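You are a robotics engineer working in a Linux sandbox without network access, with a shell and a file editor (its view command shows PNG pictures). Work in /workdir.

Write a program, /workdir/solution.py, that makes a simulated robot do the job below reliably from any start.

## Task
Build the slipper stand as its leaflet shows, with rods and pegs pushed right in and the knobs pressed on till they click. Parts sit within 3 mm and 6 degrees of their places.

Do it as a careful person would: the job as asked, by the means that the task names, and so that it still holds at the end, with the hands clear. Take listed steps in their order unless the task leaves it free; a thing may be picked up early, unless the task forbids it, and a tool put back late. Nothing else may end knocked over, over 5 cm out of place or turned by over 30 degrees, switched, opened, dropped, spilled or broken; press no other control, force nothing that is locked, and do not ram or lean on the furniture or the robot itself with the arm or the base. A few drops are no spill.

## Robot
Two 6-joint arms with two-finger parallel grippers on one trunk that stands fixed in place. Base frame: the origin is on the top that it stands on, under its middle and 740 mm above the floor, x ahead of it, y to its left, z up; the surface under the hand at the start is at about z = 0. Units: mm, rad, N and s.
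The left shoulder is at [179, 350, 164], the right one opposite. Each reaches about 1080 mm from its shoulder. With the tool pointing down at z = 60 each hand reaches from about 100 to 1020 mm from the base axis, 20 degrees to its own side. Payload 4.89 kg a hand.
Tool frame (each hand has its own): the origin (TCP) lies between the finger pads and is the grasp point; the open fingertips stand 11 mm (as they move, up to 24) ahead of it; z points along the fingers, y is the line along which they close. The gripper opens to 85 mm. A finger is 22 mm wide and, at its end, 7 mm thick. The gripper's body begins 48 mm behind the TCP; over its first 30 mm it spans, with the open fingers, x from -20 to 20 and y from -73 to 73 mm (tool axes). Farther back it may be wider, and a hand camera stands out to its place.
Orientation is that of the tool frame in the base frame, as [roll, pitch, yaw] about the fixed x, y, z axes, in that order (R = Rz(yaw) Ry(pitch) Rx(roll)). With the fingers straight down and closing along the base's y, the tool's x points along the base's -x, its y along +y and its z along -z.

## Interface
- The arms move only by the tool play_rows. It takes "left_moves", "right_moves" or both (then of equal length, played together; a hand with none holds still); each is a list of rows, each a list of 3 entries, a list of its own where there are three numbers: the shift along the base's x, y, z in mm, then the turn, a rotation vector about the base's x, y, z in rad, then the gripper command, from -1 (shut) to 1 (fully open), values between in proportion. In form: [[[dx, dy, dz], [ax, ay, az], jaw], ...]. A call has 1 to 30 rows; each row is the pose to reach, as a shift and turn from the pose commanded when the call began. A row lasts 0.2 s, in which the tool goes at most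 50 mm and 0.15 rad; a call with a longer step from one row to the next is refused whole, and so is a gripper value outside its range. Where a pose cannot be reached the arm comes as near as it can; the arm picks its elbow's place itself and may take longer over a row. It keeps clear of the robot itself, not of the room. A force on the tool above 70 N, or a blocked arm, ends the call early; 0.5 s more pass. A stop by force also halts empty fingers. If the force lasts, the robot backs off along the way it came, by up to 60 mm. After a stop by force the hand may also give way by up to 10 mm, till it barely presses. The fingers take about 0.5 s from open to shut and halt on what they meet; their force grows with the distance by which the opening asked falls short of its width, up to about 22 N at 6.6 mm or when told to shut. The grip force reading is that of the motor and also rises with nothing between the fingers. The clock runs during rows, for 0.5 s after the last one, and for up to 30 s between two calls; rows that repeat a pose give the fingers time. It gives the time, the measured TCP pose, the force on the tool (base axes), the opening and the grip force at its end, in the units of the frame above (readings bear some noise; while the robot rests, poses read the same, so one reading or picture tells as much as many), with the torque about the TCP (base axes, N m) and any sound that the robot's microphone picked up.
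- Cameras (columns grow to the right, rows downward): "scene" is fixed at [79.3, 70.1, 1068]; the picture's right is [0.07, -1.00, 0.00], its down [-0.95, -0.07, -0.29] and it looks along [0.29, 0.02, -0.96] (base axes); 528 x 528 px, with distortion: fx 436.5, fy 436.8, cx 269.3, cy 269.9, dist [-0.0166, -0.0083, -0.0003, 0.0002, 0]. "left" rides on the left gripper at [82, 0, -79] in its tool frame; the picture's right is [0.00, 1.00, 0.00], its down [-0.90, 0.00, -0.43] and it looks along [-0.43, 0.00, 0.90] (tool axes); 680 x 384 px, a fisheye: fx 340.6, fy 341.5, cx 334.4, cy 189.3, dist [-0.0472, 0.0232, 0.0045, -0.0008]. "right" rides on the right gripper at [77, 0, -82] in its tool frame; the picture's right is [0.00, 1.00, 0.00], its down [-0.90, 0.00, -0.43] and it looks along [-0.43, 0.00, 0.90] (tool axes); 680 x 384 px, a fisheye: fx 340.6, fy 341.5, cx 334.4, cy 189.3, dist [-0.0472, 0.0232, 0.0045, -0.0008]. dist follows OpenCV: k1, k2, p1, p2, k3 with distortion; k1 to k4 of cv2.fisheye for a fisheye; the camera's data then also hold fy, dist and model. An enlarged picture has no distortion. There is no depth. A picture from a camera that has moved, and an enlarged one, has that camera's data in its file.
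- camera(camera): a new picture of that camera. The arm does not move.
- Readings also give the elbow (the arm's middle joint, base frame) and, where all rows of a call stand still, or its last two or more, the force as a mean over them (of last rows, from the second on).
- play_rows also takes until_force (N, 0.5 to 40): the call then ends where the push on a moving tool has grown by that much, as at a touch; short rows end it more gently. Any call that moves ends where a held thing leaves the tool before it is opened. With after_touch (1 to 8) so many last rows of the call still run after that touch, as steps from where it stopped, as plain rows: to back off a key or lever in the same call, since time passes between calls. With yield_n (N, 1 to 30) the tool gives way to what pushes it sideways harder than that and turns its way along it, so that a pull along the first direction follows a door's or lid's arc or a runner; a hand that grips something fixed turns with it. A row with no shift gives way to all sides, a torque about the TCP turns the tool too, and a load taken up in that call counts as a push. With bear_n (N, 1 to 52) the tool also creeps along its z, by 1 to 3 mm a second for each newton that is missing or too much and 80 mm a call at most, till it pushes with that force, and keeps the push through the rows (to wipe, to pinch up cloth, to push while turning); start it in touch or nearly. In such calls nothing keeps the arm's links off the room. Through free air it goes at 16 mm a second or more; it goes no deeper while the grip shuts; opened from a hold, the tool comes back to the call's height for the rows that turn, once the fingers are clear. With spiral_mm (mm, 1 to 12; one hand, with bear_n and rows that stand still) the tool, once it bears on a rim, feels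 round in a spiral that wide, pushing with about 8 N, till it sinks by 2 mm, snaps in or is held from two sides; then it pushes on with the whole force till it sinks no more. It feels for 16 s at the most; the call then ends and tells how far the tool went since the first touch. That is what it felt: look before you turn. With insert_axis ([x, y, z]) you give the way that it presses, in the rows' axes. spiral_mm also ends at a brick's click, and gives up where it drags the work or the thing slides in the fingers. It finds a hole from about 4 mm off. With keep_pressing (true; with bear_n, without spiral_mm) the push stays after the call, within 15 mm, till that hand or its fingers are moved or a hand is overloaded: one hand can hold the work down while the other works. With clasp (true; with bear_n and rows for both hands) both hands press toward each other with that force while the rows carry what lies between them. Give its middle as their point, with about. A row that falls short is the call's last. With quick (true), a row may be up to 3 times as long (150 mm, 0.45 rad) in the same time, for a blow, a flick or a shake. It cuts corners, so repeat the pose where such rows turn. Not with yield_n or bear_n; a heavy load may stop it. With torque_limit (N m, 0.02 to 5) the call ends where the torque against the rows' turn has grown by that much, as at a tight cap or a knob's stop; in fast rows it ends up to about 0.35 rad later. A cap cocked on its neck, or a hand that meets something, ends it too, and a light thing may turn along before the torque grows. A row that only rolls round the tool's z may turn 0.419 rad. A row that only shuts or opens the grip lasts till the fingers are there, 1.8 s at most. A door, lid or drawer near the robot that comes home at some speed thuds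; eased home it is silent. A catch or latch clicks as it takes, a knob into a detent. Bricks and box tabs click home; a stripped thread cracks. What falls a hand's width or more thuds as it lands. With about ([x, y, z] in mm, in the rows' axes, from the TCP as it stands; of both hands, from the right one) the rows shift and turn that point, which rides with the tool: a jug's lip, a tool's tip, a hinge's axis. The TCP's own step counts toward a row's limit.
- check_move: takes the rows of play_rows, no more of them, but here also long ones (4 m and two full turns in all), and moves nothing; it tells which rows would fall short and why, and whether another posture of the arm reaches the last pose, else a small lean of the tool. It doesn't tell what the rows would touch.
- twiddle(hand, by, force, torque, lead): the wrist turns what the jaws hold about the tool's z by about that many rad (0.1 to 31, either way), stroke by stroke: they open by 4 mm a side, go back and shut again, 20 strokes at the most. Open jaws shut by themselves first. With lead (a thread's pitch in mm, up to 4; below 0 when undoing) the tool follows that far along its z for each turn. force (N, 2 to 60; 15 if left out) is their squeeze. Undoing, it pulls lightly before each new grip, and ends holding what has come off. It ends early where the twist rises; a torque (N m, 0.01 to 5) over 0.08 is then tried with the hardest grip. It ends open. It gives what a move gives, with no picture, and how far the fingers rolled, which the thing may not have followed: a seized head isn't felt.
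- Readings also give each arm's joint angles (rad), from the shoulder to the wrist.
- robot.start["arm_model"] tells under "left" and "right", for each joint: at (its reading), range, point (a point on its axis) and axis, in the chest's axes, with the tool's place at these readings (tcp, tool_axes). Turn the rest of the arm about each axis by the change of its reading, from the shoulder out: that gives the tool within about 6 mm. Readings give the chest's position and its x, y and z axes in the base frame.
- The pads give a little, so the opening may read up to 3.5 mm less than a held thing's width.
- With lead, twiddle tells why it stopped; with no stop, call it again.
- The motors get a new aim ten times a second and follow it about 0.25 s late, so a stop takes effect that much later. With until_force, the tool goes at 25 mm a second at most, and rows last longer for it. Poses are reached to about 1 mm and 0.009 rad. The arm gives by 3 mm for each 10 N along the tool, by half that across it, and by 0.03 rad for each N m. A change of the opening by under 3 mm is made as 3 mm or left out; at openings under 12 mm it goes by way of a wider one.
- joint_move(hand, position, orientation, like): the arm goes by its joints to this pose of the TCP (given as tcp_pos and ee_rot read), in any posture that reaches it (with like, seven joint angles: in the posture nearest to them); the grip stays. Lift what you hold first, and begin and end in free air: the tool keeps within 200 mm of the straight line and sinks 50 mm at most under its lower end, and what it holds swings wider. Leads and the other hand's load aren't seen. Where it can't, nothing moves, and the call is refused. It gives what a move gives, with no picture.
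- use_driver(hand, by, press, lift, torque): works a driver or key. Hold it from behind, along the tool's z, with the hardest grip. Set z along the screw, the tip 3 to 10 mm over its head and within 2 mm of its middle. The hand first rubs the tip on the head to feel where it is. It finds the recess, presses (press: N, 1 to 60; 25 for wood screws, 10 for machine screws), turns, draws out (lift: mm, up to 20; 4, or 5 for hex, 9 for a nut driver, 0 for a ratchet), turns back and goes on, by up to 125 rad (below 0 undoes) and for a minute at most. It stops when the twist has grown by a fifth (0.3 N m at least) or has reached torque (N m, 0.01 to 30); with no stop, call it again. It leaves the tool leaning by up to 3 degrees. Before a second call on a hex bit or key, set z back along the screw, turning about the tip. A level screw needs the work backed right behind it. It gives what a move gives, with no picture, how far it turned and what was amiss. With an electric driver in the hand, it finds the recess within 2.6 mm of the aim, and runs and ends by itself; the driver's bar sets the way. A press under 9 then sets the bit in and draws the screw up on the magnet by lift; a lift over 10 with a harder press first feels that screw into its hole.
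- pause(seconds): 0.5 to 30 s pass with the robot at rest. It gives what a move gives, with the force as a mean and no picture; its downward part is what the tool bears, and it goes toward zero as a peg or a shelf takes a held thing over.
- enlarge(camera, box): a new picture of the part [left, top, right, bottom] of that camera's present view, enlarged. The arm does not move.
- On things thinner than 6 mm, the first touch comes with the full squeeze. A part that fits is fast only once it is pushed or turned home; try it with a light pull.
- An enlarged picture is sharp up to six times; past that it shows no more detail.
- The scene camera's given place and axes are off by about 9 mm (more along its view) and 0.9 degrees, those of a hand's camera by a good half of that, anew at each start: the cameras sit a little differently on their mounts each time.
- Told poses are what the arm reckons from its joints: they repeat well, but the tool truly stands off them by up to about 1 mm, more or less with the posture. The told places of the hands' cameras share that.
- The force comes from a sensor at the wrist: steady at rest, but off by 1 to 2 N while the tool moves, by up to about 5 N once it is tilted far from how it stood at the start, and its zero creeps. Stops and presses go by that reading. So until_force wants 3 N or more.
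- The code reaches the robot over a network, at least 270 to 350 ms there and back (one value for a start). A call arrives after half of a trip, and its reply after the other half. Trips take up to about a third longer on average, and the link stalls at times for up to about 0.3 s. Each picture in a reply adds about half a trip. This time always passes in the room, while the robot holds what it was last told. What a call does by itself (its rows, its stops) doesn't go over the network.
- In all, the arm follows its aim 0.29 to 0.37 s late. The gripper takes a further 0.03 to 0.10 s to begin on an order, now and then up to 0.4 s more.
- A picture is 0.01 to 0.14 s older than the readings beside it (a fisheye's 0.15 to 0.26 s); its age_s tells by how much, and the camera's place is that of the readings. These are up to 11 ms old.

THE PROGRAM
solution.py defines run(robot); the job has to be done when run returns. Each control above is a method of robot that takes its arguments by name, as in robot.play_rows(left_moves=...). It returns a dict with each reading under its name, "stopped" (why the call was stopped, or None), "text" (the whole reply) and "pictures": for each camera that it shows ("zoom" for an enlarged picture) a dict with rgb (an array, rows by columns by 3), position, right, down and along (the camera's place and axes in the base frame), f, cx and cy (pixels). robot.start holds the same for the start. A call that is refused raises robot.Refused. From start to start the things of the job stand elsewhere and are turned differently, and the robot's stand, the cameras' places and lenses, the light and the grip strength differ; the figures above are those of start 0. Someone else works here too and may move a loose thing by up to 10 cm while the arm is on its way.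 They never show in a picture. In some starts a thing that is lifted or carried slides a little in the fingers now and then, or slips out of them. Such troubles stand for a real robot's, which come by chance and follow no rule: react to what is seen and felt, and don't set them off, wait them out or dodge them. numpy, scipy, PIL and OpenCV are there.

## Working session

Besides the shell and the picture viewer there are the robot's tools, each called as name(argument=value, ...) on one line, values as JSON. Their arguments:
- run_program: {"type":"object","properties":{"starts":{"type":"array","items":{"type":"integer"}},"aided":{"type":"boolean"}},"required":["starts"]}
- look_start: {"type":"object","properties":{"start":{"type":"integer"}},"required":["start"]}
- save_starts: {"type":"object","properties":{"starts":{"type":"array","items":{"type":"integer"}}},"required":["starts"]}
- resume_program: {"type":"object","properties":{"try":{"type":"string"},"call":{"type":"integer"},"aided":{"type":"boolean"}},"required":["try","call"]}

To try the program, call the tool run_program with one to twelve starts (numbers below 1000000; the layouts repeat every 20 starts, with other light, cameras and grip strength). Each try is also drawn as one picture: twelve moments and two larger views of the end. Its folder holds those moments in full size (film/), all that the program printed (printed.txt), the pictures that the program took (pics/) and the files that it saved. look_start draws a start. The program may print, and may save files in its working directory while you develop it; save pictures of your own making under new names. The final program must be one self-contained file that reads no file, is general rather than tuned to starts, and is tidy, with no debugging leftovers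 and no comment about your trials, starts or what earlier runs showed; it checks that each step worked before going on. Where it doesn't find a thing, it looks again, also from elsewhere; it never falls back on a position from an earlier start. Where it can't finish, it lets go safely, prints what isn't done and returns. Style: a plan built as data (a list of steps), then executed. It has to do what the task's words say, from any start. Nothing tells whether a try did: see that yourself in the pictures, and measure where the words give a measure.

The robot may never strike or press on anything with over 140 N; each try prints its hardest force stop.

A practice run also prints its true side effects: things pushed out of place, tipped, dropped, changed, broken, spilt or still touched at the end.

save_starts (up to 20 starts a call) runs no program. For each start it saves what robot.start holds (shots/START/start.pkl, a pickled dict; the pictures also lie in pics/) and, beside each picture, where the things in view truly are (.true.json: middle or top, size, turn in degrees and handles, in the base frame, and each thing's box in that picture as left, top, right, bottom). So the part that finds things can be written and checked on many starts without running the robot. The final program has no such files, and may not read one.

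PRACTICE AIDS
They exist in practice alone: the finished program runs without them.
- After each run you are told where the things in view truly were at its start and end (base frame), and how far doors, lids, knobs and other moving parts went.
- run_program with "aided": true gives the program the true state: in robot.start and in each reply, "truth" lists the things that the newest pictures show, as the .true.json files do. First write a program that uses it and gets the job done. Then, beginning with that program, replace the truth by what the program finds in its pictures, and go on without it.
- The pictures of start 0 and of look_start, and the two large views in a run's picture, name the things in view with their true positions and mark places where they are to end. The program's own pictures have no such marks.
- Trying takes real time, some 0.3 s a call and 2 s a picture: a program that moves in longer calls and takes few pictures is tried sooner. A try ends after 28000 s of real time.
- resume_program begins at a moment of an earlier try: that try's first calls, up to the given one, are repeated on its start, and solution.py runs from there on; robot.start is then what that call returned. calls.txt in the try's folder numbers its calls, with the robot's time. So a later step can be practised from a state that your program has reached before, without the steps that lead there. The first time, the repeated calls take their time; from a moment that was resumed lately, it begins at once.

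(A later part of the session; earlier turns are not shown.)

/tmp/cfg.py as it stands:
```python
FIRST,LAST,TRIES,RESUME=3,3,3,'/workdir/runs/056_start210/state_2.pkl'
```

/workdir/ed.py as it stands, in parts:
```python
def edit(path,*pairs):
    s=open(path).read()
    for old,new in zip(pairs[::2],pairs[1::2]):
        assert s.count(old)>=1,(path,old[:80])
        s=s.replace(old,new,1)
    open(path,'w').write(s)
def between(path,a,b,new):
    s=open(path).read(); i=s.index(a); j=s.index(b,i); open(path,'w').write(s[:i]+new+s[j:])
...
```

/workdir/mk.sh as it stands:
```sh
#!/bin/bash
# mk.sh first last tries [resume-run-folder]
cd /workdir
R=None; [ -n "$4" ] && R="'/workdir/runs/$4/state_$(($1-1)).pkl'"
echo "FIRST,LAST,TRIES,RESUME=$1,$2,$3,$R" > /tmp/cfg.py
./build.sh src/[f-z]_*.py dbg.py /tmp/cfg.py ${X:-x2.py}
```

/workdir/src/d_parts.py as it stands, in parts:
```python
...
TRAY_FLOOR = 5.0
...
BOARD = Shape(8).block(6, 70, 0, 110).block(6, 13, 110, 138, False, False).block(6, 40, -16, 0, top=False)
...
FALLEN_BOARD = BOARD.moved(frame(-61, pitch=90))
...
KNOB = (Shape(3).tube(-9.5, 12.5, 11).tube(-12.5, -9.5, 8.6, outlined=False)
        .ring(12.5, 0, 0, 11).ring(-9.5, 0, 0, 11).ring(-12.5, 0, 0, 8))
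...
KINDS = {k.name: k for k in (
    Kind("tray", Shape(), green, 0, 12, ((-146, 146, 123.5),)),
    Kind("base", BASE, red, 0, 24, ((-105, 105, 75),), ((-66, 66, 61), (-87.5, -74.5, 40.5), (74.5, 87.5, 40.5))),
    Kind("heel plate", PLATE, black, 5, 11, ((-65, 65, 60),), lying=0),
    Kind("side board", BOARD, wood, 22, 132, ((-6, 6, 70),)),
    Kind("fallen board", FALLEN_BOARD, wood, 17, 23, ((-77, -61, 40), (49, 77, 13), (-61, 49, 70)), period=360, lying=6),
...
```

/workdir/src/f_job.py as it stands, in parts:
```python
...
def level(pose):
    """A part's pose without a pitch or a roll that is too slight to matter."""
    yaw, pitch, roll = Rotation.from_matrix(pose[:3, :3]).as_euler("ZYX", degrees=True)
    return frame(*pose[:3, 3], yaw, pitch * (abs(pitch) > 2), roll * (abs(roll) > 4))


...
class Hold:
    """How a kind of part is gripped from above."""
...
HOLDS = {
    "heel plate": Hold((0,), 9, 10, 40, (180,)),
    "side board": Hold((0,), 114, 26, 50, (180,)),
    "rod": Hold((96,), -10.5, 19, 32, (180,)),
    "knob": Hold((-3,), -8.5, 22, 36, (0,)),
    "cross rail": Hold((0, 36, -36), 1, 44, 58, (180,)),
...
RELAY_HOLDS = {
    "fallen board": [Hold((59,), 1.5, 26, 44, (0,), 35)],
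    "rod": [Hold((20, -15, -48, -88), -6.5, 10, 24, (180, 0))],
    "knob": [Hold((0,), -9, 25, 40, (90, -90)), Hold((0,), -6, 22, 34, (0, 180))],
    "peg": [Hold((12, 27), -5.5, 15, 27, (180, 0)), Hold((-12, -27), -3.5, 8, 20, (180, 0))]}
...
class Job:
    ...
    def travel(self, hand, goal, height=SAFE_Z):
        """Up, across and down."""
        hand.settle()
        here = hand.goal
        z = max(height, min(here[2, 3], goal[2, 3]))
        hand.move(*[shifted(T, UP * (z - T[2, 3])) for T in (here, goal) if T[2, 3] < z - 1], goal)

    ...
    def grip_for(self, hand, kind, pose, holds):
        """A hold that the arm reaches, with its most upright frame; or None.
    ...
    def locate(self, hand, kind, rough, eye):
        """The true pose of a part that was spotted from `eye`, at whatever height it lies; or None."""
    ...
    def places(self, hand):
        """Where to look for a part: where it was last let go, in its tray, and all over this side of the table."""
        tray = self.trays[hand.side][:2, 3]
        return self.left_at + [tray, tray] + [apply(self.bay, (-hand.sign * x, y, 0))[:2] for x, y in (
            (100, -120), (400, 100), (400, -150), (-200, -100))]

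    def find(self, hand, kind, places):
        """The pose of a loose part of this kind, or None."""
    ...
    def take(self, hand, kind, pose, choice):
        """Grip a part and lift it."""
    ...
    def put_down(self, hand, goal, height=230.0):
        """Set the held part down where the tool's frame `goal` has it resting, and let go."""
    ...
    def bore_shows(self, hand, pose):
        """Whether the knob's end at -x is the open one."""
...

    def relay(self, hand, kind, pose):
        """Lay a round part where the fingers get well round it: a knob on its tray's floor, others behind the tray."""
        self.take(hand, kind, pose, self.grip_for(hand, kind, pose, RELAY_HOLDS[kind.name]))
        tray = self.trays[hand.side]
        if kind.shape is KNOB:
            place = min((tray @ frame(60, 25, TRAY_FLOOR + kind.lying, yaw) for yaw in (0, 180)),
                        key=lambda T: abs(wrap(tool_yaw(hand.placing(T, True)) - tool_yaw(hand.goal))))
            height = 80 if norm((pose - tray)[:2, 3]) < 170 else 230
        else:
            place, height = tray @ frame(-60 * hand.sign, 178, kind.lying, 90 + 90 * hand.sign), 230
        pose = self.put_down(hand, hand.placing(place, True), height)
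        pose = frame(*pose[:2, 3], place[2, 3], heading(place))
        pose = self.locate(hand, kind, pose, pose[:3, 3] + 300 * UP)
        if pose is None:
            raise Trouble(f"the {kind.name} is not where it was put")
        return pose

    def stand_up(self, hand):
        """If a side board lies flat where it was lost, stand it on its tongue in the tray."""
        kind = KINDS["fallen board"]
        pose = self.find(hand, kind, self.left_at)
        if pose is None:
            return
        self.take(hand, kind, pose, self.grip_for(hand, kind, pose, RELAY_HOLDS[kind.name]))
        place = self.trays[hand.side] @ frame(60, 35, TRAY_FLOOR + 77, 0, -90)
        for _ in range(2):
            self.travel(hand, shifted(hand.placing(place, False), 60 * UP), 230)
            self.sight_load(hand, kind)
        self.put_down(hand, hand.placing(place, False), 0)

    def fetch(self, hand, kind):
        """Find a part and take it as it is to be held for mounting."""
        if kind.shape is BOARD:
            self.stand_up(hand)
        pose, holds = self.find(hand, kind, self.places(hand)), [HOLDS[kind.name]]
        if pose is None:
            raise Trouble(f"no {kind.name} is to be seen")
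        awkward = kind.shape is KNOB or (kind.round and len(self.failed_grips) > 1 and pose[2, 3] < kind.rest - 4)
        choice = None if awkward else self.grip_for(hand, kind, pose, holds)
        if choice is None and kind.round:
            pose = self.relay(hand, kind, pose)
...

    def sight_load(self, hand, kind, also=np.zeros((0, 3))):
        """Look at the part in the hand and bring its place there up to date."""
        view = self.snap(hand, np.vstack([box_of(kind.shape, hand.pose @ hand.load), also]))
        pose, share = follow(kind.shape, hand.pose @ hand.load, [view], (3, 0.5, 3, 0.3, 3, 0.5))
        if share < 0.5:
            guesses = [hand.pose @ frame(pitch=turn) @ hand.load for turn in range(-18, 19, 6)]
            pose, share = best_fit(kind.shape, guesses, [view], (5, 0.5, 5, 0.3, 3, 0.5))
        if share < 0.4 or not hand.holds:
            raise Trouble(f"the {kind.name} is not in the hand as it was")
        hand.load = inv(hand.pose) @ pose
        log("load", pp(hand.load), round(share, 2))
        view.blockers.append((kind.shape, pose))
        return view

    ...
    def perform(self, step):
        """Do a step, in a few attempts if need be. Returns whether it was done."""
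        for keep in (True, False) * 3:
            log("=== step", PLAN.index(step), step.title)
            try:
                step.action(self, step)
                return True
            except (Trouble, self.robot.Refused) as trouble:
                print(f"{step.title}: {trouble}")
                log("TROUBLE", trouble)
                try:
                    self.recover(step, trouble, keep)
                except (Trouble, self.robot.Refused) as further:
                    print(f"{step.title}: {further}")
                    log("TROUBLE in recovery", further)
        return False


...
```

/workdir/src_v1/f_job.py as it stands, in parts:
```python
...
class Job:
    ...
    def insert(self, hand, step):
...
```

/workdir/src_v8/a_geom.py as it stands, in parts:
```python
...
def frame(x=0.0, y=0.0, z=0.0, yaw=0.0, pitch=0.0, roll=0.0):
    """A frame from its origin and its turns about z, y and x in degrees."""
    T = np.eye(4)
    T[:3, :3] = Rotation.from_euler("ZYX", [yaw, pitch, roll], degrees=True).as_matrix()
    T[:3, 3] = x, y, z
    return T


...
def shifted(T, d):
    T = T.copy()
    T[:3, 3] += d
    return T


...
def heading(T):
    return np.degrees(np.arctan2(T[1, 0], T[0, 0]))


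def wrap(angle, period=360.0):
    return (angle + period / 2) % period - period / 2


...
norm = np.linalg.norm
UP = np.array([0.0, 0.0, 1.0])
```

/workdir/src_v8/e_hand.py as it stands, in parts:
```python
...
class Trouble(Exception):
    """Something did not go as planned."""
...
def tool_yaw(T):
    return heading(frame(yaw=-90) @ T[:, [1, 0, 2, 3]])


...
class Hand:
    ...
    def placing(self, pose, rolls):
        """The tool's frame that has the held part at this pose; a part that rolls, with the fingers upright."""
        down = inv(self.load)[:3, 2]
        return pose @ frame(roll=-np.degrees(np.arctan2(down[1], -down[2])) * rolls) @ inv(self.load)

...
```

```bash
cd /workdir; cat x13.py; cat dbg.py; cat x2.py; cat build.sh; ls runs | tail -20
```

```text
DROPS=[(-5,-105,25,0),(10,-170,40,15),(0,-60,30,-10)]
def run(robot):
    import traceback
    job=load_state(Spy(robot),RESUME)
    h=job.left; kind=KINDS['side board']
    try:
        home=None
        for dx,dy,dz,tilt in DROPS:
            try:
                print('=== DROP',dx,dy)
                if h.load is None: job.fetch(h,kind)
                if home is None: home=h.goal
                job.travel(h,shifted(home,(dx,dy,dz))@frame(pitch=tilt),230)
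                h.opening=60; h.play([shifted(h.goal,(0,-15*k,3*k)) for k in (0,1,2,3)]); h.load=None
                job.left_at=[h.pose[:2,3]]; job.park(h)
                job.fetch(h,kind); OUT.append('ok')
            except (Trouble,robot.Refused) as e:
                OUT.append(str(e)[:60]); print('TROUBLE',e); job.recover(PLAN[3],e,True)
        if not job.perform(PLAN[3]): OUT.append('GAVE UP')
    except Exception: print(traceback.format_exc()[-900:]); OUT.append('CRASH')
    print(' '*2600); print(OUT)
import pickle, os
np.set_printoptions(precision=2,suppress=True,linewidth=200)
def pp(T): return '(%.1f %.1f %.1f|y%.1f p%.1f r%.1f)'%(*T[:3,3],*Rotation.from_matrix(T[:3,:3]).as_euler('ZYX',degrees=True))
class Spy:
    """logs calls, saves pictures and the job's state"""
    def __init__(s,robot): s.r=robot; s.start=robot.start; s.n=0; s.Refused=robot.Refused; s.truth=None
    def __getattr__(s,k):
        f=getattr(s.r,k)
        def g(**kw):
            r=f(**kw); s.n+=1; s.truth=r.get('truth',s.truth)
            if k=='play_rows':
                h='left' if 'left_moves' in kw else 'right'
                o={a:b for a,b in kw.items() if not a.endswith('moves')}
                extra=[l for l in r['text'].split('\n') if not l.startswith(('left_','right_','chest','t:','head pan','right joints','left joints'))]
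                print('   #%d %s n%d'%(s.n,h[0],len(kw[h+'_moves'])),o or '',r[h+'_tcp_pos'],'F',r[h+'_contact_force'],'M',r[h+'_ft_torque'],'w',r[h+'_gripper_width'],' / '.join(extra).replace('the force on the tool changed by as much as was asked; the commanded pose now lies on the row\'s line, as far along as the tool got','TOUCH')[:330])
            return r
        return g
_fit=fit; _nfit=[0]
def fit(shape,guess,views,spread,*a,**k):
    r=_fit(shape,guess,views,spread,*a,**k); _nfit[0]+=1
    name=[n for n,v in globals().items() if v is shape and n.isupper()]; name=name[0] if name else 'X'
    d=untwist(inv(guess)@r[0])
    print('   fit%03d %s%s %s %.2f'%(_nfit[0],name,'~'*bool(k),pp(r[0]),r[1]))
    out=[]
    for v in views:
        out.append(dict(jpg=cv2.imencode('.jpg',v.rgb,[1,93])[1],pose=v.pose,f=v.f,centre=v.centre,blockers=[(b.solids,T) for b,T in v.blockers]))
    pickle.dump(dict(name=name,guess=guess,spread=spread,views=out,pose=r[0],share=r[1]),open('fit%03d.pkl'%_nfit[0],'wb'))
    return r
OUT=[]; _step=[0]
def log(*a):
    print(*a)
    if a[0]=='=== step': _step[0]=a[1]
    if str(a[0]).startswith('TROUBLE'): OUT.append('%d:%s'%(_step[0],str(a[1]).replace('the ','')[:60]))
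def load_state(robot,path):
    d,hs=pickle.load(open(path,'rb'))
    job=Job.__new__(Job); job.__dict__.update(d); job.robot=robot; job.hands={}
    for s,v in hs.items():
        h=Hand.__new__(Hand); h.__dict__.update(v); h.robot=robot; job.hands[s]=h
        L=View.__new__(View); L.__dict__.update(v['lens']); h.lens=L
    job.left,job.right=job.hands['left'],job.hands['right']
    robot.n=d.get('ncall',248)
    job.left_at=[]; job.failed_grips=[]; job.mounted=[PLAN[i] for i in d['mounted_i']]
    return job
def save_state(job,tag):
    d={k:v for k,v in job.__dict__.items() if k not in('robot','hands','left','right','mounted')}
    d['ncall']=job.robot.n
    d['mounted_i']=[PLAN.index(s) for s in job.mounted]
    hs={s:{k:(v if k!='lens' else {a:b for a,b in v.__dict__.items() if a!='tones'}) for k,v in h.__dict__.items() if k not in('robot','reply','hold')} for s,h in job.hands.items()}
    print('STATE',tag,'after call',job.robot.n)
    pickle.dump((d,hs),open('state_%s.pkl'%tag,'wb'))
def run(robot):
    import traceback
    job=Job(Spy(robot)) if not RESUME else load_state(Spy(robot),RESUME)
    try:
        for i,step in enumerate(PLAN):
            if i<FIRST or i>LAST: continue
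            if not job.perform(step): OUT.append('GAVE UP'); break
            save_state(job,str(i))
    except Exception: print(traceback.format_exc()[-900:]); OUT.append('CRASH')
    print(' '*2600); print(OUT)
#!/bin/bash
# usage: build.sh extra.py...  -> solution.py = src/[a-e]* + extras
cd /workdir; cat src/[a-e]_*.py "$@" > solution.py
055_start209
055_start214
055_start217
056_start210
056_start211
056_start212
056_start213
056_start215
056_start216
056_start218
056_start219
056_start224
056_start226
056_start234
056_start237
057_start216
058_start216
059_start216
060_start216
061_start210
```

```bash
cd /workdir; cat ed.py; cat > /tmp/e.py <<'EOF'
import sys; sys.path.insert(0,'/workdir')
from ed import *
edit(J,'''    "fallen board": [Hold((59,), 1.5, 26, 44, (0,), 35)],
''','''    "fallen board": [Hold((64,), -4.5, 26, 44, (0,))],
''')
edit(J,'''    "rod": Hold((96,), -10.5, 19, 32, (180,)),
''','''    "fallen board": Hold((59,), 1.5, 26, 44, (0,), 35),
    "rod": Hold((96,), -10.5, 19, 32, (180,)),
''')
between(J,'    def relay(','    def sight_load(','''    def relay(self, hand, kind, pose):
        """Lay a part where the fingers get well round it: on its tray's floor, or if it is long, behind the tray."""
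        self.take(hand, kind, pose, self.grip_for(hand, kind, pose, RELAY_HOLDS[kind.name]))
        tray, height = self.trays[hand.side], 230
        if kind.shape is KNOB:
            place = min((tray @ frame(60, 25, TRAY_FLOOR + kind.lying, yaw) for yaw in (0, 180)),
                        key=lambda T: abs(wrap(tool_yaw(hand.placing(T, True)) - tool_yaw(hand.goal))))
            height = 80 if norm((pose - tray)[:2, 3]) < 170 else 230
        elif kind.shape is FALLEN_BOARD:
            place = tray @ frame(60, 25, TRAY_FLOOR + kind.lying, 90)
        else:
            place = tray @ frame(-60 * hand.sign, 178, kind.lying, 90 + 90 * hand.sign)
        pose = self.put_down(hand, hand.placing(place, kind.round), height)
        pose = frame(*pose[:2, 3], place[2, 3], heading(place))
        pose = self.locate(hand, kind, pose, pose[:3, 3] + 300 * UP)
        if pose is None:
            raise Trouble(f"the {kind.name} is not where it was put")
        return pose

    def stand_up(self, hand):
        """Look for a side board that has fallen flat, and stand it on its tongue. Returns its pose then, or None."""
        kind = KINDS["fallen board"]
        pose = self.find(hand, kind, self.places(hand))
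        if pose is None:
            return None
        pose = self.relay(hand, kind, pose)
        self.take(hand, kind, pose, self.grip_for(hand, kind, pose, [HOLDS[kind.name]]))
        place = self.trays[hand.side] @ frame(60, 80, TRAY_FLOOR + 77, 90, -90)
        for _ in range(2):
            self.travel(hand, shifted(hand.placing(place, False), 60 * UP), 230)
            self.sight_load(hand, kind)
        self.put_down(hand, hand.placing(place, False), 0)
        return self.find(hand, KINDS["side board"], self.left_at)

    def fetch(self, hand, kind):
        """Find a part and take it as it is to be held for mounting."""
        pose, holds = self.find(hand, kind, self.places(hand)), [HOLDS[kind.name]]
        if pose is None and kind.shape is BOARD:
            pose = self.stand_up(hand)
        if pose is None:
            raise Trouble(f"no {kind.name} is to be seen")
        awkward = kind.shape is KNOB or (kind.round and len(self.failed_grips) > 1 and pose[2, 3] < kind.rest - 4)
        choice = None if awkward else self.grip_for(hand, kind, pose, holds)
        if choice is None and kind.round:
            pose = self.relay(hand, kind, pose)
            if kind.shape is KNOB:
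                pose = level(pose) @ frame(yaw=180 * self.bore_shows(hand, level(pose)))
            choice = self.grip_for(hand, kind, pose, holds)
        self.take(hand, kind, pose, choice)

''')
EOF
python /tmp/e.py; grep -n "def sight_load" src/f_job.py; grep -n "def relay" src/f_job.py; grep STATE runs/056_start210/printed.txt | head -5; grep -n "DROP\|fallen\|TROUBLE" runs/061_start210/printed.txt | head -30; python - <<'EOF'
import pickle
s=pickle.load(open('/workdir/shots/0/start.pkl','rb'))
print(s['arm_model']['left'])
EOF
```

```text
def edit(path,*pairs):
    s=open(path).read()
    for old,new in zip(pairs[::2],pairs[1::2]):
        assert s.count(old)>=1,(path,old[:80])
        s=s.replace(old,new,1)
    open(path,'w').write(s)
def between(path,a,b,new):
    s=open(path).read(); i=s.index(a); j=s.index(b,i); open(path,'w').write(s[:i]+new+s[j:])
J='/workdir/src/f_job.py'; H='/workdir/src/e_hand.py'; P='/workdir/src/d_parts.py'; C='/workdir/src/c_fit.py'
522:    def sight_load(self, hand, kind, also=np.zeros((0, 3))):
472:    def relay(self, hand, kind, pose):
STATE 0 after call 57
STATE 1 after call 86
STATE 2 after call 115
STATE 3 after call 144
STATE 4 after call 194
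1:=== DROP -5 -105
24:found fallen board [(0.48, '(425.4 542.6 17.0|y87.5 p0.0 r0.0)'), (0.41, '(329.4 541.1 17.0|y92.9 p0.0 r0.0)'), (0.34, '(519.9 418.1 17.0|y101.8 p0.0 r0.0)')]
84:=== DROP 10 -170
89:found fallen board [(0.73, '(412.2 446.7 17.0|y92.9 p0.0 r0.0)'), (0.36, '(562.2 422.7 17.0|y96.4 p0.0 r0.0)'), (0.34, '(310.2 478.2 17.0|y3.6 p0.0 r0.0)'), (0.3, '(295.2 383.7 17.0|y8.9 p0.0 r0.0)')]
100:TROUBLE the left hand was stopped: stopped in row 13 (left hand): the arm was blocked (forearm on something outside); the commanded pose is now the measured one
101:=== DROP 0 -60
104:found fallen board [(0.74, '(412.2 446.7 17.0|y92.9 p0.0 r0.0)'), (0.38, '(542.7 427.2 17.0|y1.8 p0.0 r0.0)'), (0.35, '(308.7 478.2 17.0|y1.8 p0.0 r0.0)'), (0.31, '(299.7 382.2 17.0|y10.7 p0.0 r0.0)')]
115:TROUBLE the left hand was stopped: stopped in row 13 (left hand): the arm was blocked (forearm on something outside); the commanded pose is now the measured one
119:found fallen board [(0.74, '(412.2 446.7 17.0|y92.9 p0.0 r0.0)'), (0.39, '(542.7 425.7 17.0|y1.8 p0.0 r0.0)'), (0.34, '(308.7 478.2 17.0|y1.8 p0.0 r0.0)'), (0.31, '(298.2 382.2 17.0|y10.7 p0.0 r0.0)')]
131:TROUBLE the left hand was stopped: stopped in row 13 (left hand): the arm was blocked (forearm on something outside); the commanded pose is now the measured one
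135:found fallen board [(0.73, '(410.7 446.7 17.0|y92.9 p0.0 r0.0)'), (0.39, '(542.7 427.2 17.0|y1.8 p0.0 r0.0)'), (0.34, '(310.2 478.2 17.0|y3.6 p0.0 r0.0)'), (0.31, '(298.2 382.2 17.0|y10.7 p0.0 r0.0)')]
147:TROUBLE the left hand was stopped: stopped in row 13 (left hand): the arm was blocked (forearm on something outside); the commanded pose is now the measured one
{'at': [-1.04004, -0.66706, 0.0, 2.11482, 1.44653, 1.57097, -1.04039], 'range': [[-2.96706, 2.96706], [-1.65806, 1.95477], [0.0, 0.0], [0.03491, 2.86234], [-1.15192, 4.76475], [-2.96706, 2.96706], [-3.05433, 3.05433]], 'point': [[60.0, 420.0, 0.0], [179.0, 350.2, 0.0], [179.0, 350.2, 0.0], [-67.0, 189.7, 333.9], [129.9, 525.2, 382.0], [239.4, 460.9, 382.0], [289.9, 547.1, 281.9]], 'axis': [[0.0, 0.0, -1.0], [-0.8625, 0.5061, 0.0], [0.0, 0.0, 0.0], [-0.8625, 0.5061, 0.0], [0.8625, -0.5061, 0.0], [0.5061, 0.8625, -0.0013], [0.0008, 0.001, 1.0]], 'slides': [False, False, False, False, False, False, False], 'tcp': [289.8, 546.9, 139.9], 'tool_axes': [[-1.0, 0.0003, 0.0008], [0.0003, 1.0, -0.001], [-0.0008, -0.001, -1.0]]}
```

```bash
cd /workdir; sed -i 's/^DROPS=.*/DROPS=[(10,-170,40,15),(40,-100,120,10)]/' x13.py; X=x13.py ./mk.sh 3 3 3 056_start210; sed -i 's/for keep in (True, False) \* 3:/for keep in (True,):/' solution.py; python -m py_compile solution.py
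```

```text
(no output)
```

resume_program(try="056_start210", call=115)

```text
start 210: the program ran to its end; ended at 552 s after 204 calls; force stops 0; side effects: none; picture: runs/062_start210/film.png
truly, at the start (base frame, mm): slipper stand base middle [364.0, 156.0, 12.0], turned -84.0 degrees; heel plate middle [409.0, 391.0, 20.0], turned -90.0 degrees; cross rail middle [389.0, -179.0, 20.0], turned -90.0 degrees; slipper sign middle [458.0, -119.0, 22.0], turned -90.0 degrees; side board middle [404.0, 563.0, 86.0], turned -90.0 degrees; brass rod middle [278.0, -181.0, 22.0], turned 0.0 degrees; locking peg middle [284.0, 371.0, 22.0], turned -179.0 degrees; side board middle [404.0, 503.0, 86.0], turned -90.0 degrees; brass rod middle [323.0, -181.0, 22.0], turned 0.0 degrees; locking peg middle [459.0, -259.0, 22.0], turned -172.0 degrees; rod knob middle [285.0, 534.0, 22.0], turned 0.0 degrees; rod knob middle [285.0, 464.0, 22.0], turned 1.0 degrees; board tray middle [369.0, 451.0, 11.0], turned -90.0 degrees; rod tray middle [370.0, -179.0, 10.0], turned -90.0 degrees; slipper stand leaflet middle [592.0, 137.0, 133.0], turned -90.0 degrees
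truly, at the end (base frame, mm): slipper stand base middle [378.0, 135.0, 12.0], turned -88.0 degrees; heel plate middle [378.0, 135.0, 33.0], turned -88.0 degrees; cross rail middle [389.0, -179.0, 20.0], turned -90.0 degrees; slipper sign middle [458.0, -119.0, 22.0], turned -90.0 degrees; side board middle [392.0, 389.0, 11.0], turned 150.0 degrees; brass rod middle [278.0, -181.0, 22.0], turned 0.0 degrees; locking peg middle [285.0, 371.0, 22.0], turned -180.0 degrees; side board middle [380.0, 53.0, 88.0], turned -88.0 degrees; brass rod middle [323.0, -181.0, 22.0], turned 0.0 degrees; locking peg middle [459.0, -259.0, 22.0], turned -172.0 degrees; rod knob middle [285.0, 534.0, 22.0], turned 0.0 degrees; rod knob middle [285.0, 464.0, 22.0], turned 1.0 degrees; board tray middle [369.0, 451.0, 11.0], turned -90.0 degrees; rod tray middle [370.0, -179.0, 10.0], turned -90.0 degrees; slipper stand leaflet middle [592.0, 137.0, 133.0], turned -90.0 degrees
                                                                                                                                                                                                                                                                                                                                                                                                                                                                                                                                                                                                                                                                                                                                                                                                                                                                                                                                                                                                                                                                                                                                                                                                                                                                                                                                                                                                                                                                            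                                                                                                                                                                                                                                                                                                                                                                                                                                                                                                                                                                                                                                                                                                                                                                                                                                                                                                                                                                               
['the left hand was stopped: out of reach', 'the left hand was stopped: out of reach', '3:there is no grip on fallen board', 'GAVE UP']
```

```bash
cd /workdir; grep -v "fit[0-9]* .*~" runs/062_start210/printed.txt | cut -c1-260 | head -150
```

```text
=== DROP 10 -170
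   #116 l n9  [431.1, 448.7, 422.8] F [-0.3, -1.0, 0.6] M [0.11, -0.05, -0.03] w 85.2 
found side board [(0.75, '(404.5 564.0 22.0|y90.4 p0.0 r0.0)'), (0.45, '(538.0 376.5 22.0|y88.4 p0.0 r0.0)'), (0.43, '(475.0 442.5 22.0|y0.0 p0.0 r0.0)'), (0.42, '(269.5 498.0 22.0|y0.0 p0.0 r0.0)')]
   #118 l n3  [399.0, 498.6, 354.1] F [-0.2, -0.2, 1.0] M [0.02, -0.05, 0.0] w 85.2 
   #120 l n7  [461.6, 476.0, 338.9] F [-1.0, -0.8, 1.2] M [0.03, -0.17, -0.06] w 85.2 
   fit001 BOARD (404.5 563.9 22.1|y-89.9 p0.2 r-0.1) 0.71
grip (0.0 0.0 137.3|y-0.0 p0.0 r180.0) 373
   #123 l n20  [403.3, 562.3, 239.5] F [0.9, -0.1, -0.1] M [0.02, 0.11, 0.01] w 50.3 
   #124 l n1  [403.4, 562.6, 204.3] F [-0.1, 0.0, 0.4] M [0.02, -0.02, 0.0] w 50.0 
   fit004 BOARD (404.8 564.0 22.4|y-89.8 p-0.0 r0.0) 0.82
   #126 l n1  [403.7, 563.0, 189.8] F [-0.1, 0.1, 0.2] M [0.01, -0.02, 0.0] w 50.0 
   #127 l n6 {'until_force': 5} [403.9, 562.8, 159.8] F [0.2, -0.3, 0.3] M [0.03, 0.02, 0.0] w 50.0 
   fit005 BOARD (404.8 563.6 22.3|y-89.9 p-0.1 r0.0) 0.81
   #129 l n3  [403.8, 562.8, 160.0] F [-0.4, -0.2, 0.6] M [0.0, -0.03, 0.01] w 26.0 
width 26.0 force [-0.4 -0.2  0.6]
   #130 l n4  [403.4, 562.6, 199.7] F [0.2, 0.0, -1.5] M [-0.01, 0.03, -0.02] w 26.0 
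width 26.0 force [ 0.6  0.  -1.5] [ 0.01  0.07 -0.01] load (-0.3 -0.0 137.6|y-0.0 p0.0 r180.0)
   #132 l n5  [413.1, 392.7, 239.9] F [1.0, 0.0, -1.7] M [0.01, 0.14, -0.05] w 26.0 
   #133 l n4  [413.4, 347.3, 248.9] F [1.0, 0.6, -0.7] M [-0.12, 0.15, -0.06] w 60.0 
   #134 l n16  [378.9, 448.7, 329.6] F [0.5, -0.7, 0.0] M [0.11, 0.05, -0.02] w 60.0 
   #135 l n4  [465.6, 347.3, 422.5] F [-0.7, -0.9, 0.0] M [0.1, -0.09, -0.04] w 60.0 
found side board [(0.51, '(546.5 354.5 22.0|y90.4 p0.0 r0.0)'), (0.5, '(278.0 428.0 22.0|y0.0 p0.0 r0.0)'), (0.48, '(473.0 444.5 22.0|y170.9 p0.0 r0.0)'), (0.44, '(401.0 453.5 22.0|y92.3 p0.0 r0.0)')]
   #137 l n4  [315.6, 363.9, 351.0] F [-0.7, -0.5, 0.8] M [0.07, -0.13, -0.02] w 60.0 
   #139 l n7  [371.5, 327.0, 318.4] F [-1.2, -0.9, 1.8] M [-0.03, -0.25, -0.13] w 60.0 
   fit006 BOARD (273.1 425.8 21.2|y15.9 p-0.2 r-0.0) 0.17
   fit009 BOARD (276.8 435.0 22.1|y3.9 p-0.8 r8.4) 0.14
   fit012 BOARD (274.8 415.1 22.4|y17.2 p1.6 r-5.4) 0.13
   #141 l n8  [467.7, 379.4, 354.4] F [-0.1, 0.1, 0.4] M [-0.03, -0.05, -0.01] w 60.4 
   #143 l n7  [529.3, 355.8, 338.6] F [-1.8, -0.2, 0.6] M [-0.03, -0.25, -0.1] w 60.0 
   fit015 BOARD (494.6 445.8 21.4|y-0.2 p0.5 r-0.1) 0.16
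   fit018 BOARD (484.7 454.6 22.5|y-5.2 p-0.2 r7.1) 0.06
   fit021 BOARD (480.9 430.9 22.6|y-4.9 p0.6 r-5.2) 0.04
   #145 l n6  [431.9, 448.2, 422.7] F [-0.4, -0.4, -0.2] M [0.06, -0.03, -0.02] w 60.0 
found side board [(0.46, '(455.5 412.5 22.0|y0.0 p0.0 r0.0)'), (0.44, '(394.0 474.0 22.0|y94.3 p0.0 r0.0)'), (0.44, '(538.0 376.5 22.0|y88.4 p0.0 r0.0)'), (0.43, '(353.5 571.5 22.0|y90.4 p0.0 r0.0)')]
   #147 l n3  [450.0, 347.5, 354.6] F [-0.3, -0.2, 1.0] M [-0.01, -0.04, -0.01] w 60.0 
   #149 l n7  [511.8, 323.5, 338.3] F [-1.5, -0.6, 1.6] M [-0.02, -0.27, -0.08] w 60.4 
   fit024 BOARD (461.3 411.5 22.4|y5.9 p0.1 r-0.0) 0.13
   fit027 BOARD (460.0 422.0 22.9|y8.0 p-0.7 r6.3) 0.05
   fit030 BOARD (459.8 400.6 22.8|y3.9 p0.6 r-7.5) 0.16
   #151 l n6  [431.6, 448.9, 422.7] F [-0.4, -0.6, -0.3] M [0.11, -0.04, -0.02] w 60.4 
found side board [(0.46, '(455.5 414.0 22.0|y0.0 p0.0 r0.0)'), (0.44, '(394.0 474.0 22.0|y92.3 p0.0 r0.0)'), (0.44, '(538.0 378.0 22.0|y88.4 p0.0 r0.0)'), (0.42, '(352.0 571.5 22.0|y90.4 p0.0 r0.0)')]
   #153 l n3  [449.9, 348.9, 354.6] F [-0.5, 0.4, 1.3] M [-0.11, -0.08, -0.03] w 60.0 
   #155 l n7  [512.5, 325.5, 338.3] F [-1.4, -0.7, 1.7] M [-0.02, -0.24, -0.09] w 60.4 
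   fit033 BOARD (459.5 410.9 21.8|y8.1 p-0.0 r0.1) 0.10
   fit036 BOARD (460.2 423.2 22.9|y8.0 p-0.8 r6.6) 0.08
   fit039 BOARD (459.8 402.9 22.5|y3.9 p0.6 r-7.2) 0.15
   #157 l n6  [313.6, 230.0, 422.8] F [-0.4, -0.3, 0.0] M [0.02, -0.04, -0.02] w 60.0 
found side board [(0.49, '(369.7 90.4 22.0|y90.4 p0.0 r0.0)'), (0.47, '(155.2 306.4 22.0|y165.0 p0.0 r0.0)'), (0.36, '(173.2 394.9 22.0|y0.0 p0.0 r0.0)'), (0.35, '(90.7 310.9 22.0|y94.3 p0.0 r0.0)')]
   #159 l n3  [225.1, 244.8, 343.7] F [-0.9, -1.6, 0.8] M [0.16, -0.15, -0.08] w 60.0 
   #161 l n7  [273.8, 198.7, 299.2] F [-1.8, -1.3, 1.4] M [0.04, -0.28, -0.17] w 60.0 
   fit042 BOARD (145.7 306.3 22.4|y-12.3 p-0.1 r0.0) 0.06
   fit045 BOARD (151.6 317.1 22.5|y-10.9 p-0.6 r7.6) 0.06
   fit048 BOARD (142.9 296.2 23.1|y-13.1 p0.0 r-5.7) 0.04
   #163 l n9  [465.6, 449.3, 422.6] F [-0.9, -0.8, 0.4] M [0.11, -0.14, -0.03] w 60.0 
found side board [(0.64, '(548.3 378.3 22.0|y90.4 p0.0 r0.0)'), (0.5, '(512.3 625.8 22.0|y88.4 p0.0 r0.0)'), (0.46, '(471.8 466.8 22.0|y170.9 p0.0 r0.0)'), (0.45, '(402.8 474.3 22.0|y92.3 p0.0 r0.0)')]
   #165 l n4  [494.4, 560.9, 354.4] F [-0.3, -0.6, 0.7] M [0.06, -0.09, 0.01] w 60.0 
   #167 l n7  [558.3, 541.8, 342.7] F [-1.3, -0.9, 0.9] M [0.06, -0.2, -0.08] w 60.4 
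   fit051 BOARD (504.3 644.3 22.8|y-89.9 p-0.2 r0.1) 0.08
   fit054 BOARD (523.1 639.5 23.1|y-92.0 p-0.2 r5.3) 0.08
   fit057 BOARD (498.6 640.1 23.4|y-88.5 p0.1 r-4.9) 0.06
   #169 l n6  [466.4, 401.5, 354.4] F [-0.8, 0.3, 1.1] M [-0.06, -0.12, -0.02] w 60.0 
   #171 l n7  [528.4, 378.0, 338.2] F [-1.4, -0.9, 1.3] M [0.02, -0.24, -0.08] w 60.4 
   fit060 BOARD (492.2 460.6 22.4|y-3.3 p0.1 r0.0) 0.04
   fit063 BOARD (484.1 474.3 22.4|y-5.1 p-0.2 r8.0) 0.05
   fit066 BOARD (481.1 453.9 22.6|y-5.5 p0.4 r-6.4) 0.05
   #173 l n7  [397.3, 409.4, 354.8] F [-0.6, -0.6, 0.5] M [0.1, -0.11, 0.01] w 60.4 
   #175 l n7  [459.4, 386.0, 338.6] F [-1.2, -0.7, 0.9] M [0.03, -0.2, -0.05] w 60.0 
   fit069 BOARD (411.2 470.6 21.9|y-91.9 p0.2 r-0.2) 0.08
   fit072 BOARD (413.6 471.8 22.2|y-90.8 p0.4 r6.4) 0.07
   fit075 BOARD (397.3 469.3 22.1|y-85.7 p0.3 r-9.0) 0.10
   #177 l n6  [287.2, 448.7, 423.3] F [-0.2, -0.7, 0.3] M [0.09, -0.02, -0.03] w 60.4 
found side board [(0.45, '(170.8 441.0 22.0|y43.2 p0.0 r0.0)'), (0.43, '(241.3 559.5 22.0|y0.0 p0.0 r0.0)'), (0.42, '(325.3 465.0 22.0|y0.0 p0.0 r0.0)'), (0.42, '(299.8 624.0 22.0|y88.4 p0.0 r0.0)')]
   #179 l n12  [337.3, -69.7, 422.4] F [-1.0, -0.5, 0.1] M [0.05, -0.12, -0.01] w 60.0 
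found side board [(0.6, '(375.6 29.2 22.0|y90.4 p0.0 r0.0)'), (0.46, '(318.6 -167.3 22.0|y0.0 p0.0 r0.0)'), (0.41, '(375.6 65.2 22.0|y106.1 p0.0 r0.0)'), (0.4, '(282.6 -149.3 22.0|y0.0 p0.0 r0.0)')]
   #181 l n4  [337.9, -196.4, 368.6] F [-0.4, -0.1, 0.3] M [0.0, -0.05, 0.0] w 60.0 left hand out of reach, approached as far as the arm can: row 4 (row 4: the arm would meet the other arm; short by 39.0 mm and 0.07 rad)
TROUBLE the left hand was stopped: out of reach
settle False [0.3 0.  0.2]
   #185 l n15  [378.1, 448.9, 328.9] F [0.4, -0.8, 1.0] M [0.12, 0.04, 0.01] w 60.0 
=== DROP 40 -100
   #186 l n4  [465.5, 347.1, 421.9] F [-0.5, -0.2, -0.2] M [0.01, -0.06, -0.01] w 60.0 
found side board [(0.52, '(546.5 354.5 22.0|y90.4 p0.0 r0.0)'), (0.48, '(278.0 396.5 22.0|y0.0 p0.0 r0.0)'), (0.48, '(471.5 443.0 22.0|y170.9 p0.0 r0.0)'), (0.44, '(428.0 455.0 22.0|y90.4 p0.0 r0.0)')]
   #188 l n4  [315.7, 332.9, 351.0] F [0.0, -0.7, 0.9] M [0.08, -0.03, -0.02] w 60.0 
   #190 l n7  [371.1, 296.0, 318.6] F [-1.6, -0.9, 1.8] M [-0.01, -0.29, -0.13] w 60.4 
   fit078 BOARD (272.5 391.5 21.4|y17.2 p0.2 r0.1) 0.08
   fit081 BOARD (273.9 407.4 22.4|y16.6 p-1.8 r6.2) 0.15
   fit084 BOARD (275.3 388.5 22.3|y16.2 p2.0 r-7.0) 0.14
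   #192 l n8  [466.1, 378.1, 354.2] F [-0.3, -0.8, 0.6] M [0.1, -0.09, 0.0] w 60.0 
   #194 l n7  [527.5, 354.3, 338.3] F [-1.2, -1.1, 1.3] M [0.05, -0.22, -0.1] w 60.0 
   fit087 BOARD (494.5 439.8 21.2|y-0.2 p0.3 r-0.1) 0.15
   fit090 BOARD (484.1 452.1 22.5|y-5.3 p-0.1 r6.8) 0.06
   fit093 BOARD (480.8 428.9 22.7|y-5.3 p0.5 r-6.1) 0.02
   #196 l n6  [431.4, 448.7, 422.4] F [0.3, -0.6, -0.2] M [0.07, 0.05, -0.03] w 60.0 
found side board [(0.46, '(455.5 412.5 22.0|y0.0 p0.0 r0.0)'), (0.45, '(394.0 474.0 22.0|y94.3 p0.0 r0.0)'), (0.44, '(538.0 378.0 22.0|y88.4 p0.0 r0.0)'), (0.42, '(269.5 498.0 22.0|y0.0 p0.0 r0.0)')]
   #198 l n3  [449.3, 347.6, 354.6] F [0.2, -0.4, 1.2] M [0.01, 0.0, 0.03] w 60.0 
   #200 l n7  [512.2, 323.7, 338.9] F [-2.0, 0.1, 0.1] M [-0.04, -0.25, -0.09] w 60.4 
   fit096 BOARD (461.0 411.0 22.0|y6.3 p0.0 r0.1) 0.08
   fit099 BOARD (459.9 422.5 22.7|y7.6 p-0.7 r6.4) 0.02
   fit102 BOARD (459.6 400.1 22.8|y4.0 p0.5 r-6.7) 0.15
   #202 l n6  [431.6, 448.8, 422.7] F [0.0, -0.5, -0.2] M [0.05, 0.0, -0.03] w 60.0 
found side board [(0.46, '(455.5 414.0 22.0|y0.0 p0.0 r0.0)'), (0.44, '(538.0 378.0 22.0|y88.4 p0.0 r0.0)'), (0.44, '(394.0 474.0 22.0|y92.3 p0.0 r0.0)'), (0.44, '(269.5 498.0 22.0|y0.0 p0.0 r0.0)')]
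   #204 l n3  [449.8, 348.9, 354.6] F [0.1, 0.2, 0.8] M [-0.06, 0.0, 0.0] w 60.4 
   #206 l n7  [512.1, 325.7, 338.8] F [-0.8, -0.6, 1.2] M [0.01, -0.15, -0.05] w 60.4 
   fit105 BOARD (461.4 411.7 22.3|y5.7 p0.1 r-0.1) 0.12
   fit108 BOARD (459.8 422.7 22.5|y8.9 p-0.9 r6.6) 0.05
   fit111 BOARD (459.9 401.9 22.8|y3.9 p0.5 r-7.5) 0.13
   #208 l n6  [314.2, 230.4, 422.3] F [0.0, 0.1, 0.0] M [0.0, 0.01, -0.01] w 60.0 
found side board [(0.48, '(369.7 90.4 22.0|y90.4 p0.0 r0.0)'), (0.47, '(156.7 306.4 22.0|y165.0 p0.0 r0.0)'), (0.36, '(171.7 396.4 22.0|y176.8 p0.0 r0.0)'), (0.35, '(333.7 411.4 22.0|y0.0 p0.0 r0.0)')]
   #210 l n3  [226.3, 244.6, 343.7] F [-1.0, -0.8, 0.6] M [0.08, -0.14, -0.07] w 60.0 
   #212 l n7  [275.9, 199.2, 298.6] F [-1.9, -1.2, 1.5] M [0.02, -0.32, -0.19] w 60.0 
   fit114 BOARD (148.9 304.0 22.2|y-11.2 p-0.1 r0.0) 0.02
   fit117 BOARD (152.5 316.3 22.3|y-10.8 p-0.6 r7.2) 0.05
   fit120 BOARD (143.1 297.9 23.2|y-14.1 p-0.1 r-6.5) 0.07
   #214 l n9  [465.3, 449.1, 422.3] F [-0.7, -0.9, 0.2] M [0.1, -0.1, -0.03] w 60.0 
found side board [(0.64, '(546.8 376.8 22.0|y92.3 p0.0 r0.0)'), (0.5, '(524.3 625.8 22.0|y90.4 p0.0 r0.0)'), (0.46, '(473.3 465.3 22.0|y170.9 p0.0 r0.0)'), (0.45, '(402.8 474.3 22.0|y92.3 p0.0 r0.0)')]
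   #216 l n4  [500.2, 561.5, 353.3] F [-0.1, -0.1, 1.0] M [0.0, -0.04, 0.01] w 60.0 
   #218 l n7  [564.7, 543.2, 345.2] F [-1.7, 0.1, 1.2] M [-0.09, -0.28, -0.06] w 60.4 
   fit123 BOARD (521.3 644.5 22.6|y-89.7 p-0.3 r0.0) 0.05
   fit126 BOARD (536.3 641.1 23.2|y-90.3 p-0.2 r4.7) 0.05
   fit129 BOARD (510.5 641.6 23.4|y-87.6 p-0.1 r-4.9) 0.06
   #220 l n6  [467.1, 400.4, 354.2] F [-0.2, 0.3, 0.6] M [-0.06, -0.04, -0.01] w 60.4 
   #222 l n7  [529.5, 376.4, 338.6] F [-0.7, -0.8, 0.8] M [0.04, -0.14, -0.05] w 60.4 
   fit132 BOARD (492.8 460.6 22.4|y-3.3 p0.1 r-0.0) 0.05
   fit135 BOARD (484.8 473.2 22.4|y-5.3 p-0.3 r7.5) 0.06
   fit138 BOARD (481.4 453.9 22.3|y-5.8 p0.5 r-6.3) 0.04
   #224 l n7  [397.2, 409.0, 354.4] F [-0.3, 0.1, 0.7] M [-0.03, -0.05, 0.0] w 60.4 
   #226 l n7  [459.5, 385.9, 338.2] F [-1.1, -0.1, 1.5] M [-0.08, -0.2, -0.04] w 60.0 
   fit141 BOARD (410.9 470.7 21.8|y-92.3 p0.2 r-0.1) 0.10
   fit144 BOARD (414.1 473.7 22.6|y-90.6 p0.4 r6.5) 0.12
   fit147 BOARD (397.0 469.4 22.1|y-86.2 p0.3 r-9.1) 0.08
   #228 l n6  [287.4, 448.8, 422.9] F [-0.4, -0.5, -0.4] M [0.06, -0.03, -0.02] w 60.0 
found side board [(0.45, '(173.8 441.0 22.0|y43.2 p0.0 r0.0)'), (0.43, '(239.8 559.5 22.0|y0.0 p0.0 r0.0)'), (0.42, '(325.3 465.0 22.0|y0.0 p0.0 r0.0)'), (0.42, '(299.8 624.0 22.0|y90.4 p0.0 r0.0)')]
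   #230 l n3  [243.4, 379.5, 343.7] F [-0.4, -0.4, 1.0] M [0.01, -0.09, -0.01] w 60.0 
   #232 l n7  [293.2, 333.6, 298.7] F [-1.4, -1.7, 1.0] M [0.08, -0.22, -0.22] w 60.4 
   fit150 BOARD (156.9 429.2 21.8|y-132.7 p0.2 r0.1) 0.07
   fit153 BOARD (168.8 422.6 22.5|y-134.5 p0.1 r7.1) 0.08
   fit156 BOARD (154.7 438.6 22.5|y-132.1 p0.7 r-5.9) 0.07
   #234 l n11  [337.5, -69.2, 423.0] F [-0.2, -0.3, -0.4] M [0.01, -0.01, -0.01] w 60.0 
found side board [(0.57, '(374.1 29.2 22.0|y92.3 p0.0 r0.0)'), (0.46, '(318.6 -168.8 22.0|y0.0 p0.0 r0.0)'), (0.4, '(375.6 65.2 22.0|y106.1 p0.0 r0.0)'), (0.39, '(282.6 -149.3 22.0|y0.0 p0.0 r0.0)')]
   #236 l n4  [338.2, -196.4, 369.3] F [-0.2, -0.1, 0.5] M [-0.01, -0.06, -0.01] w 60.0 left hand out of reach, approached as far as the arm can: row 4 (row 4: the arm would meet the other arm; short by 40.0 mm and 0.07 rad)
TROUBLE the left hand was stopped: out of reach
settle False [ 0.1  0.  -0.1]
   #240 l n15  [378.5, 448.7, 329.3] F [0.0, 0.6, -0.6] M [-0.09, -0.02, 0.0] w 60.0 
=== step 3 left side board
   #241 l n4  [465.5, 347.1, 422.3] F [-0.6, 0.2, -0.1] M [-0.06, -0.08, 0.0] w 60.0 
found side board [(0.52, '(546.5 354.5 22.0|y90.4 p0.0 r0.0)'), (0.48, '(278.0 399.5 22.0|y0.0 p0.0 r0.0)'), (0.48, '(474.5 441.5 22.0|y168.9 p0.0 r0.0)'), (0.44, '(428.0 455.0 22.0|y90.4 p0.0 r0.0)')]
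   #243 l n4  [316.0, 335.6, 351.0] F [-0.8, -0.1, 1.1] M [-0.02, -0.14, -0.01] w 60.0 
   #245 l n7  [371.3, 299.1, 319.0] F [-1.4, -0.5, 1.6] M [-0.06, -0.26, -0.11] w 60.4 
   fit159 BOARD (273.6 399.9 21.2|y17.7 p0.1 r0.1) 0.10
   fit162 BOARD (278.7 410.3 22.7|y11.9 p-1.6 r7.6) 0.08
   fit165 BOARD (275.6 389.8 22.3|y15.9 p1.7 r-6.8) 0.15
```

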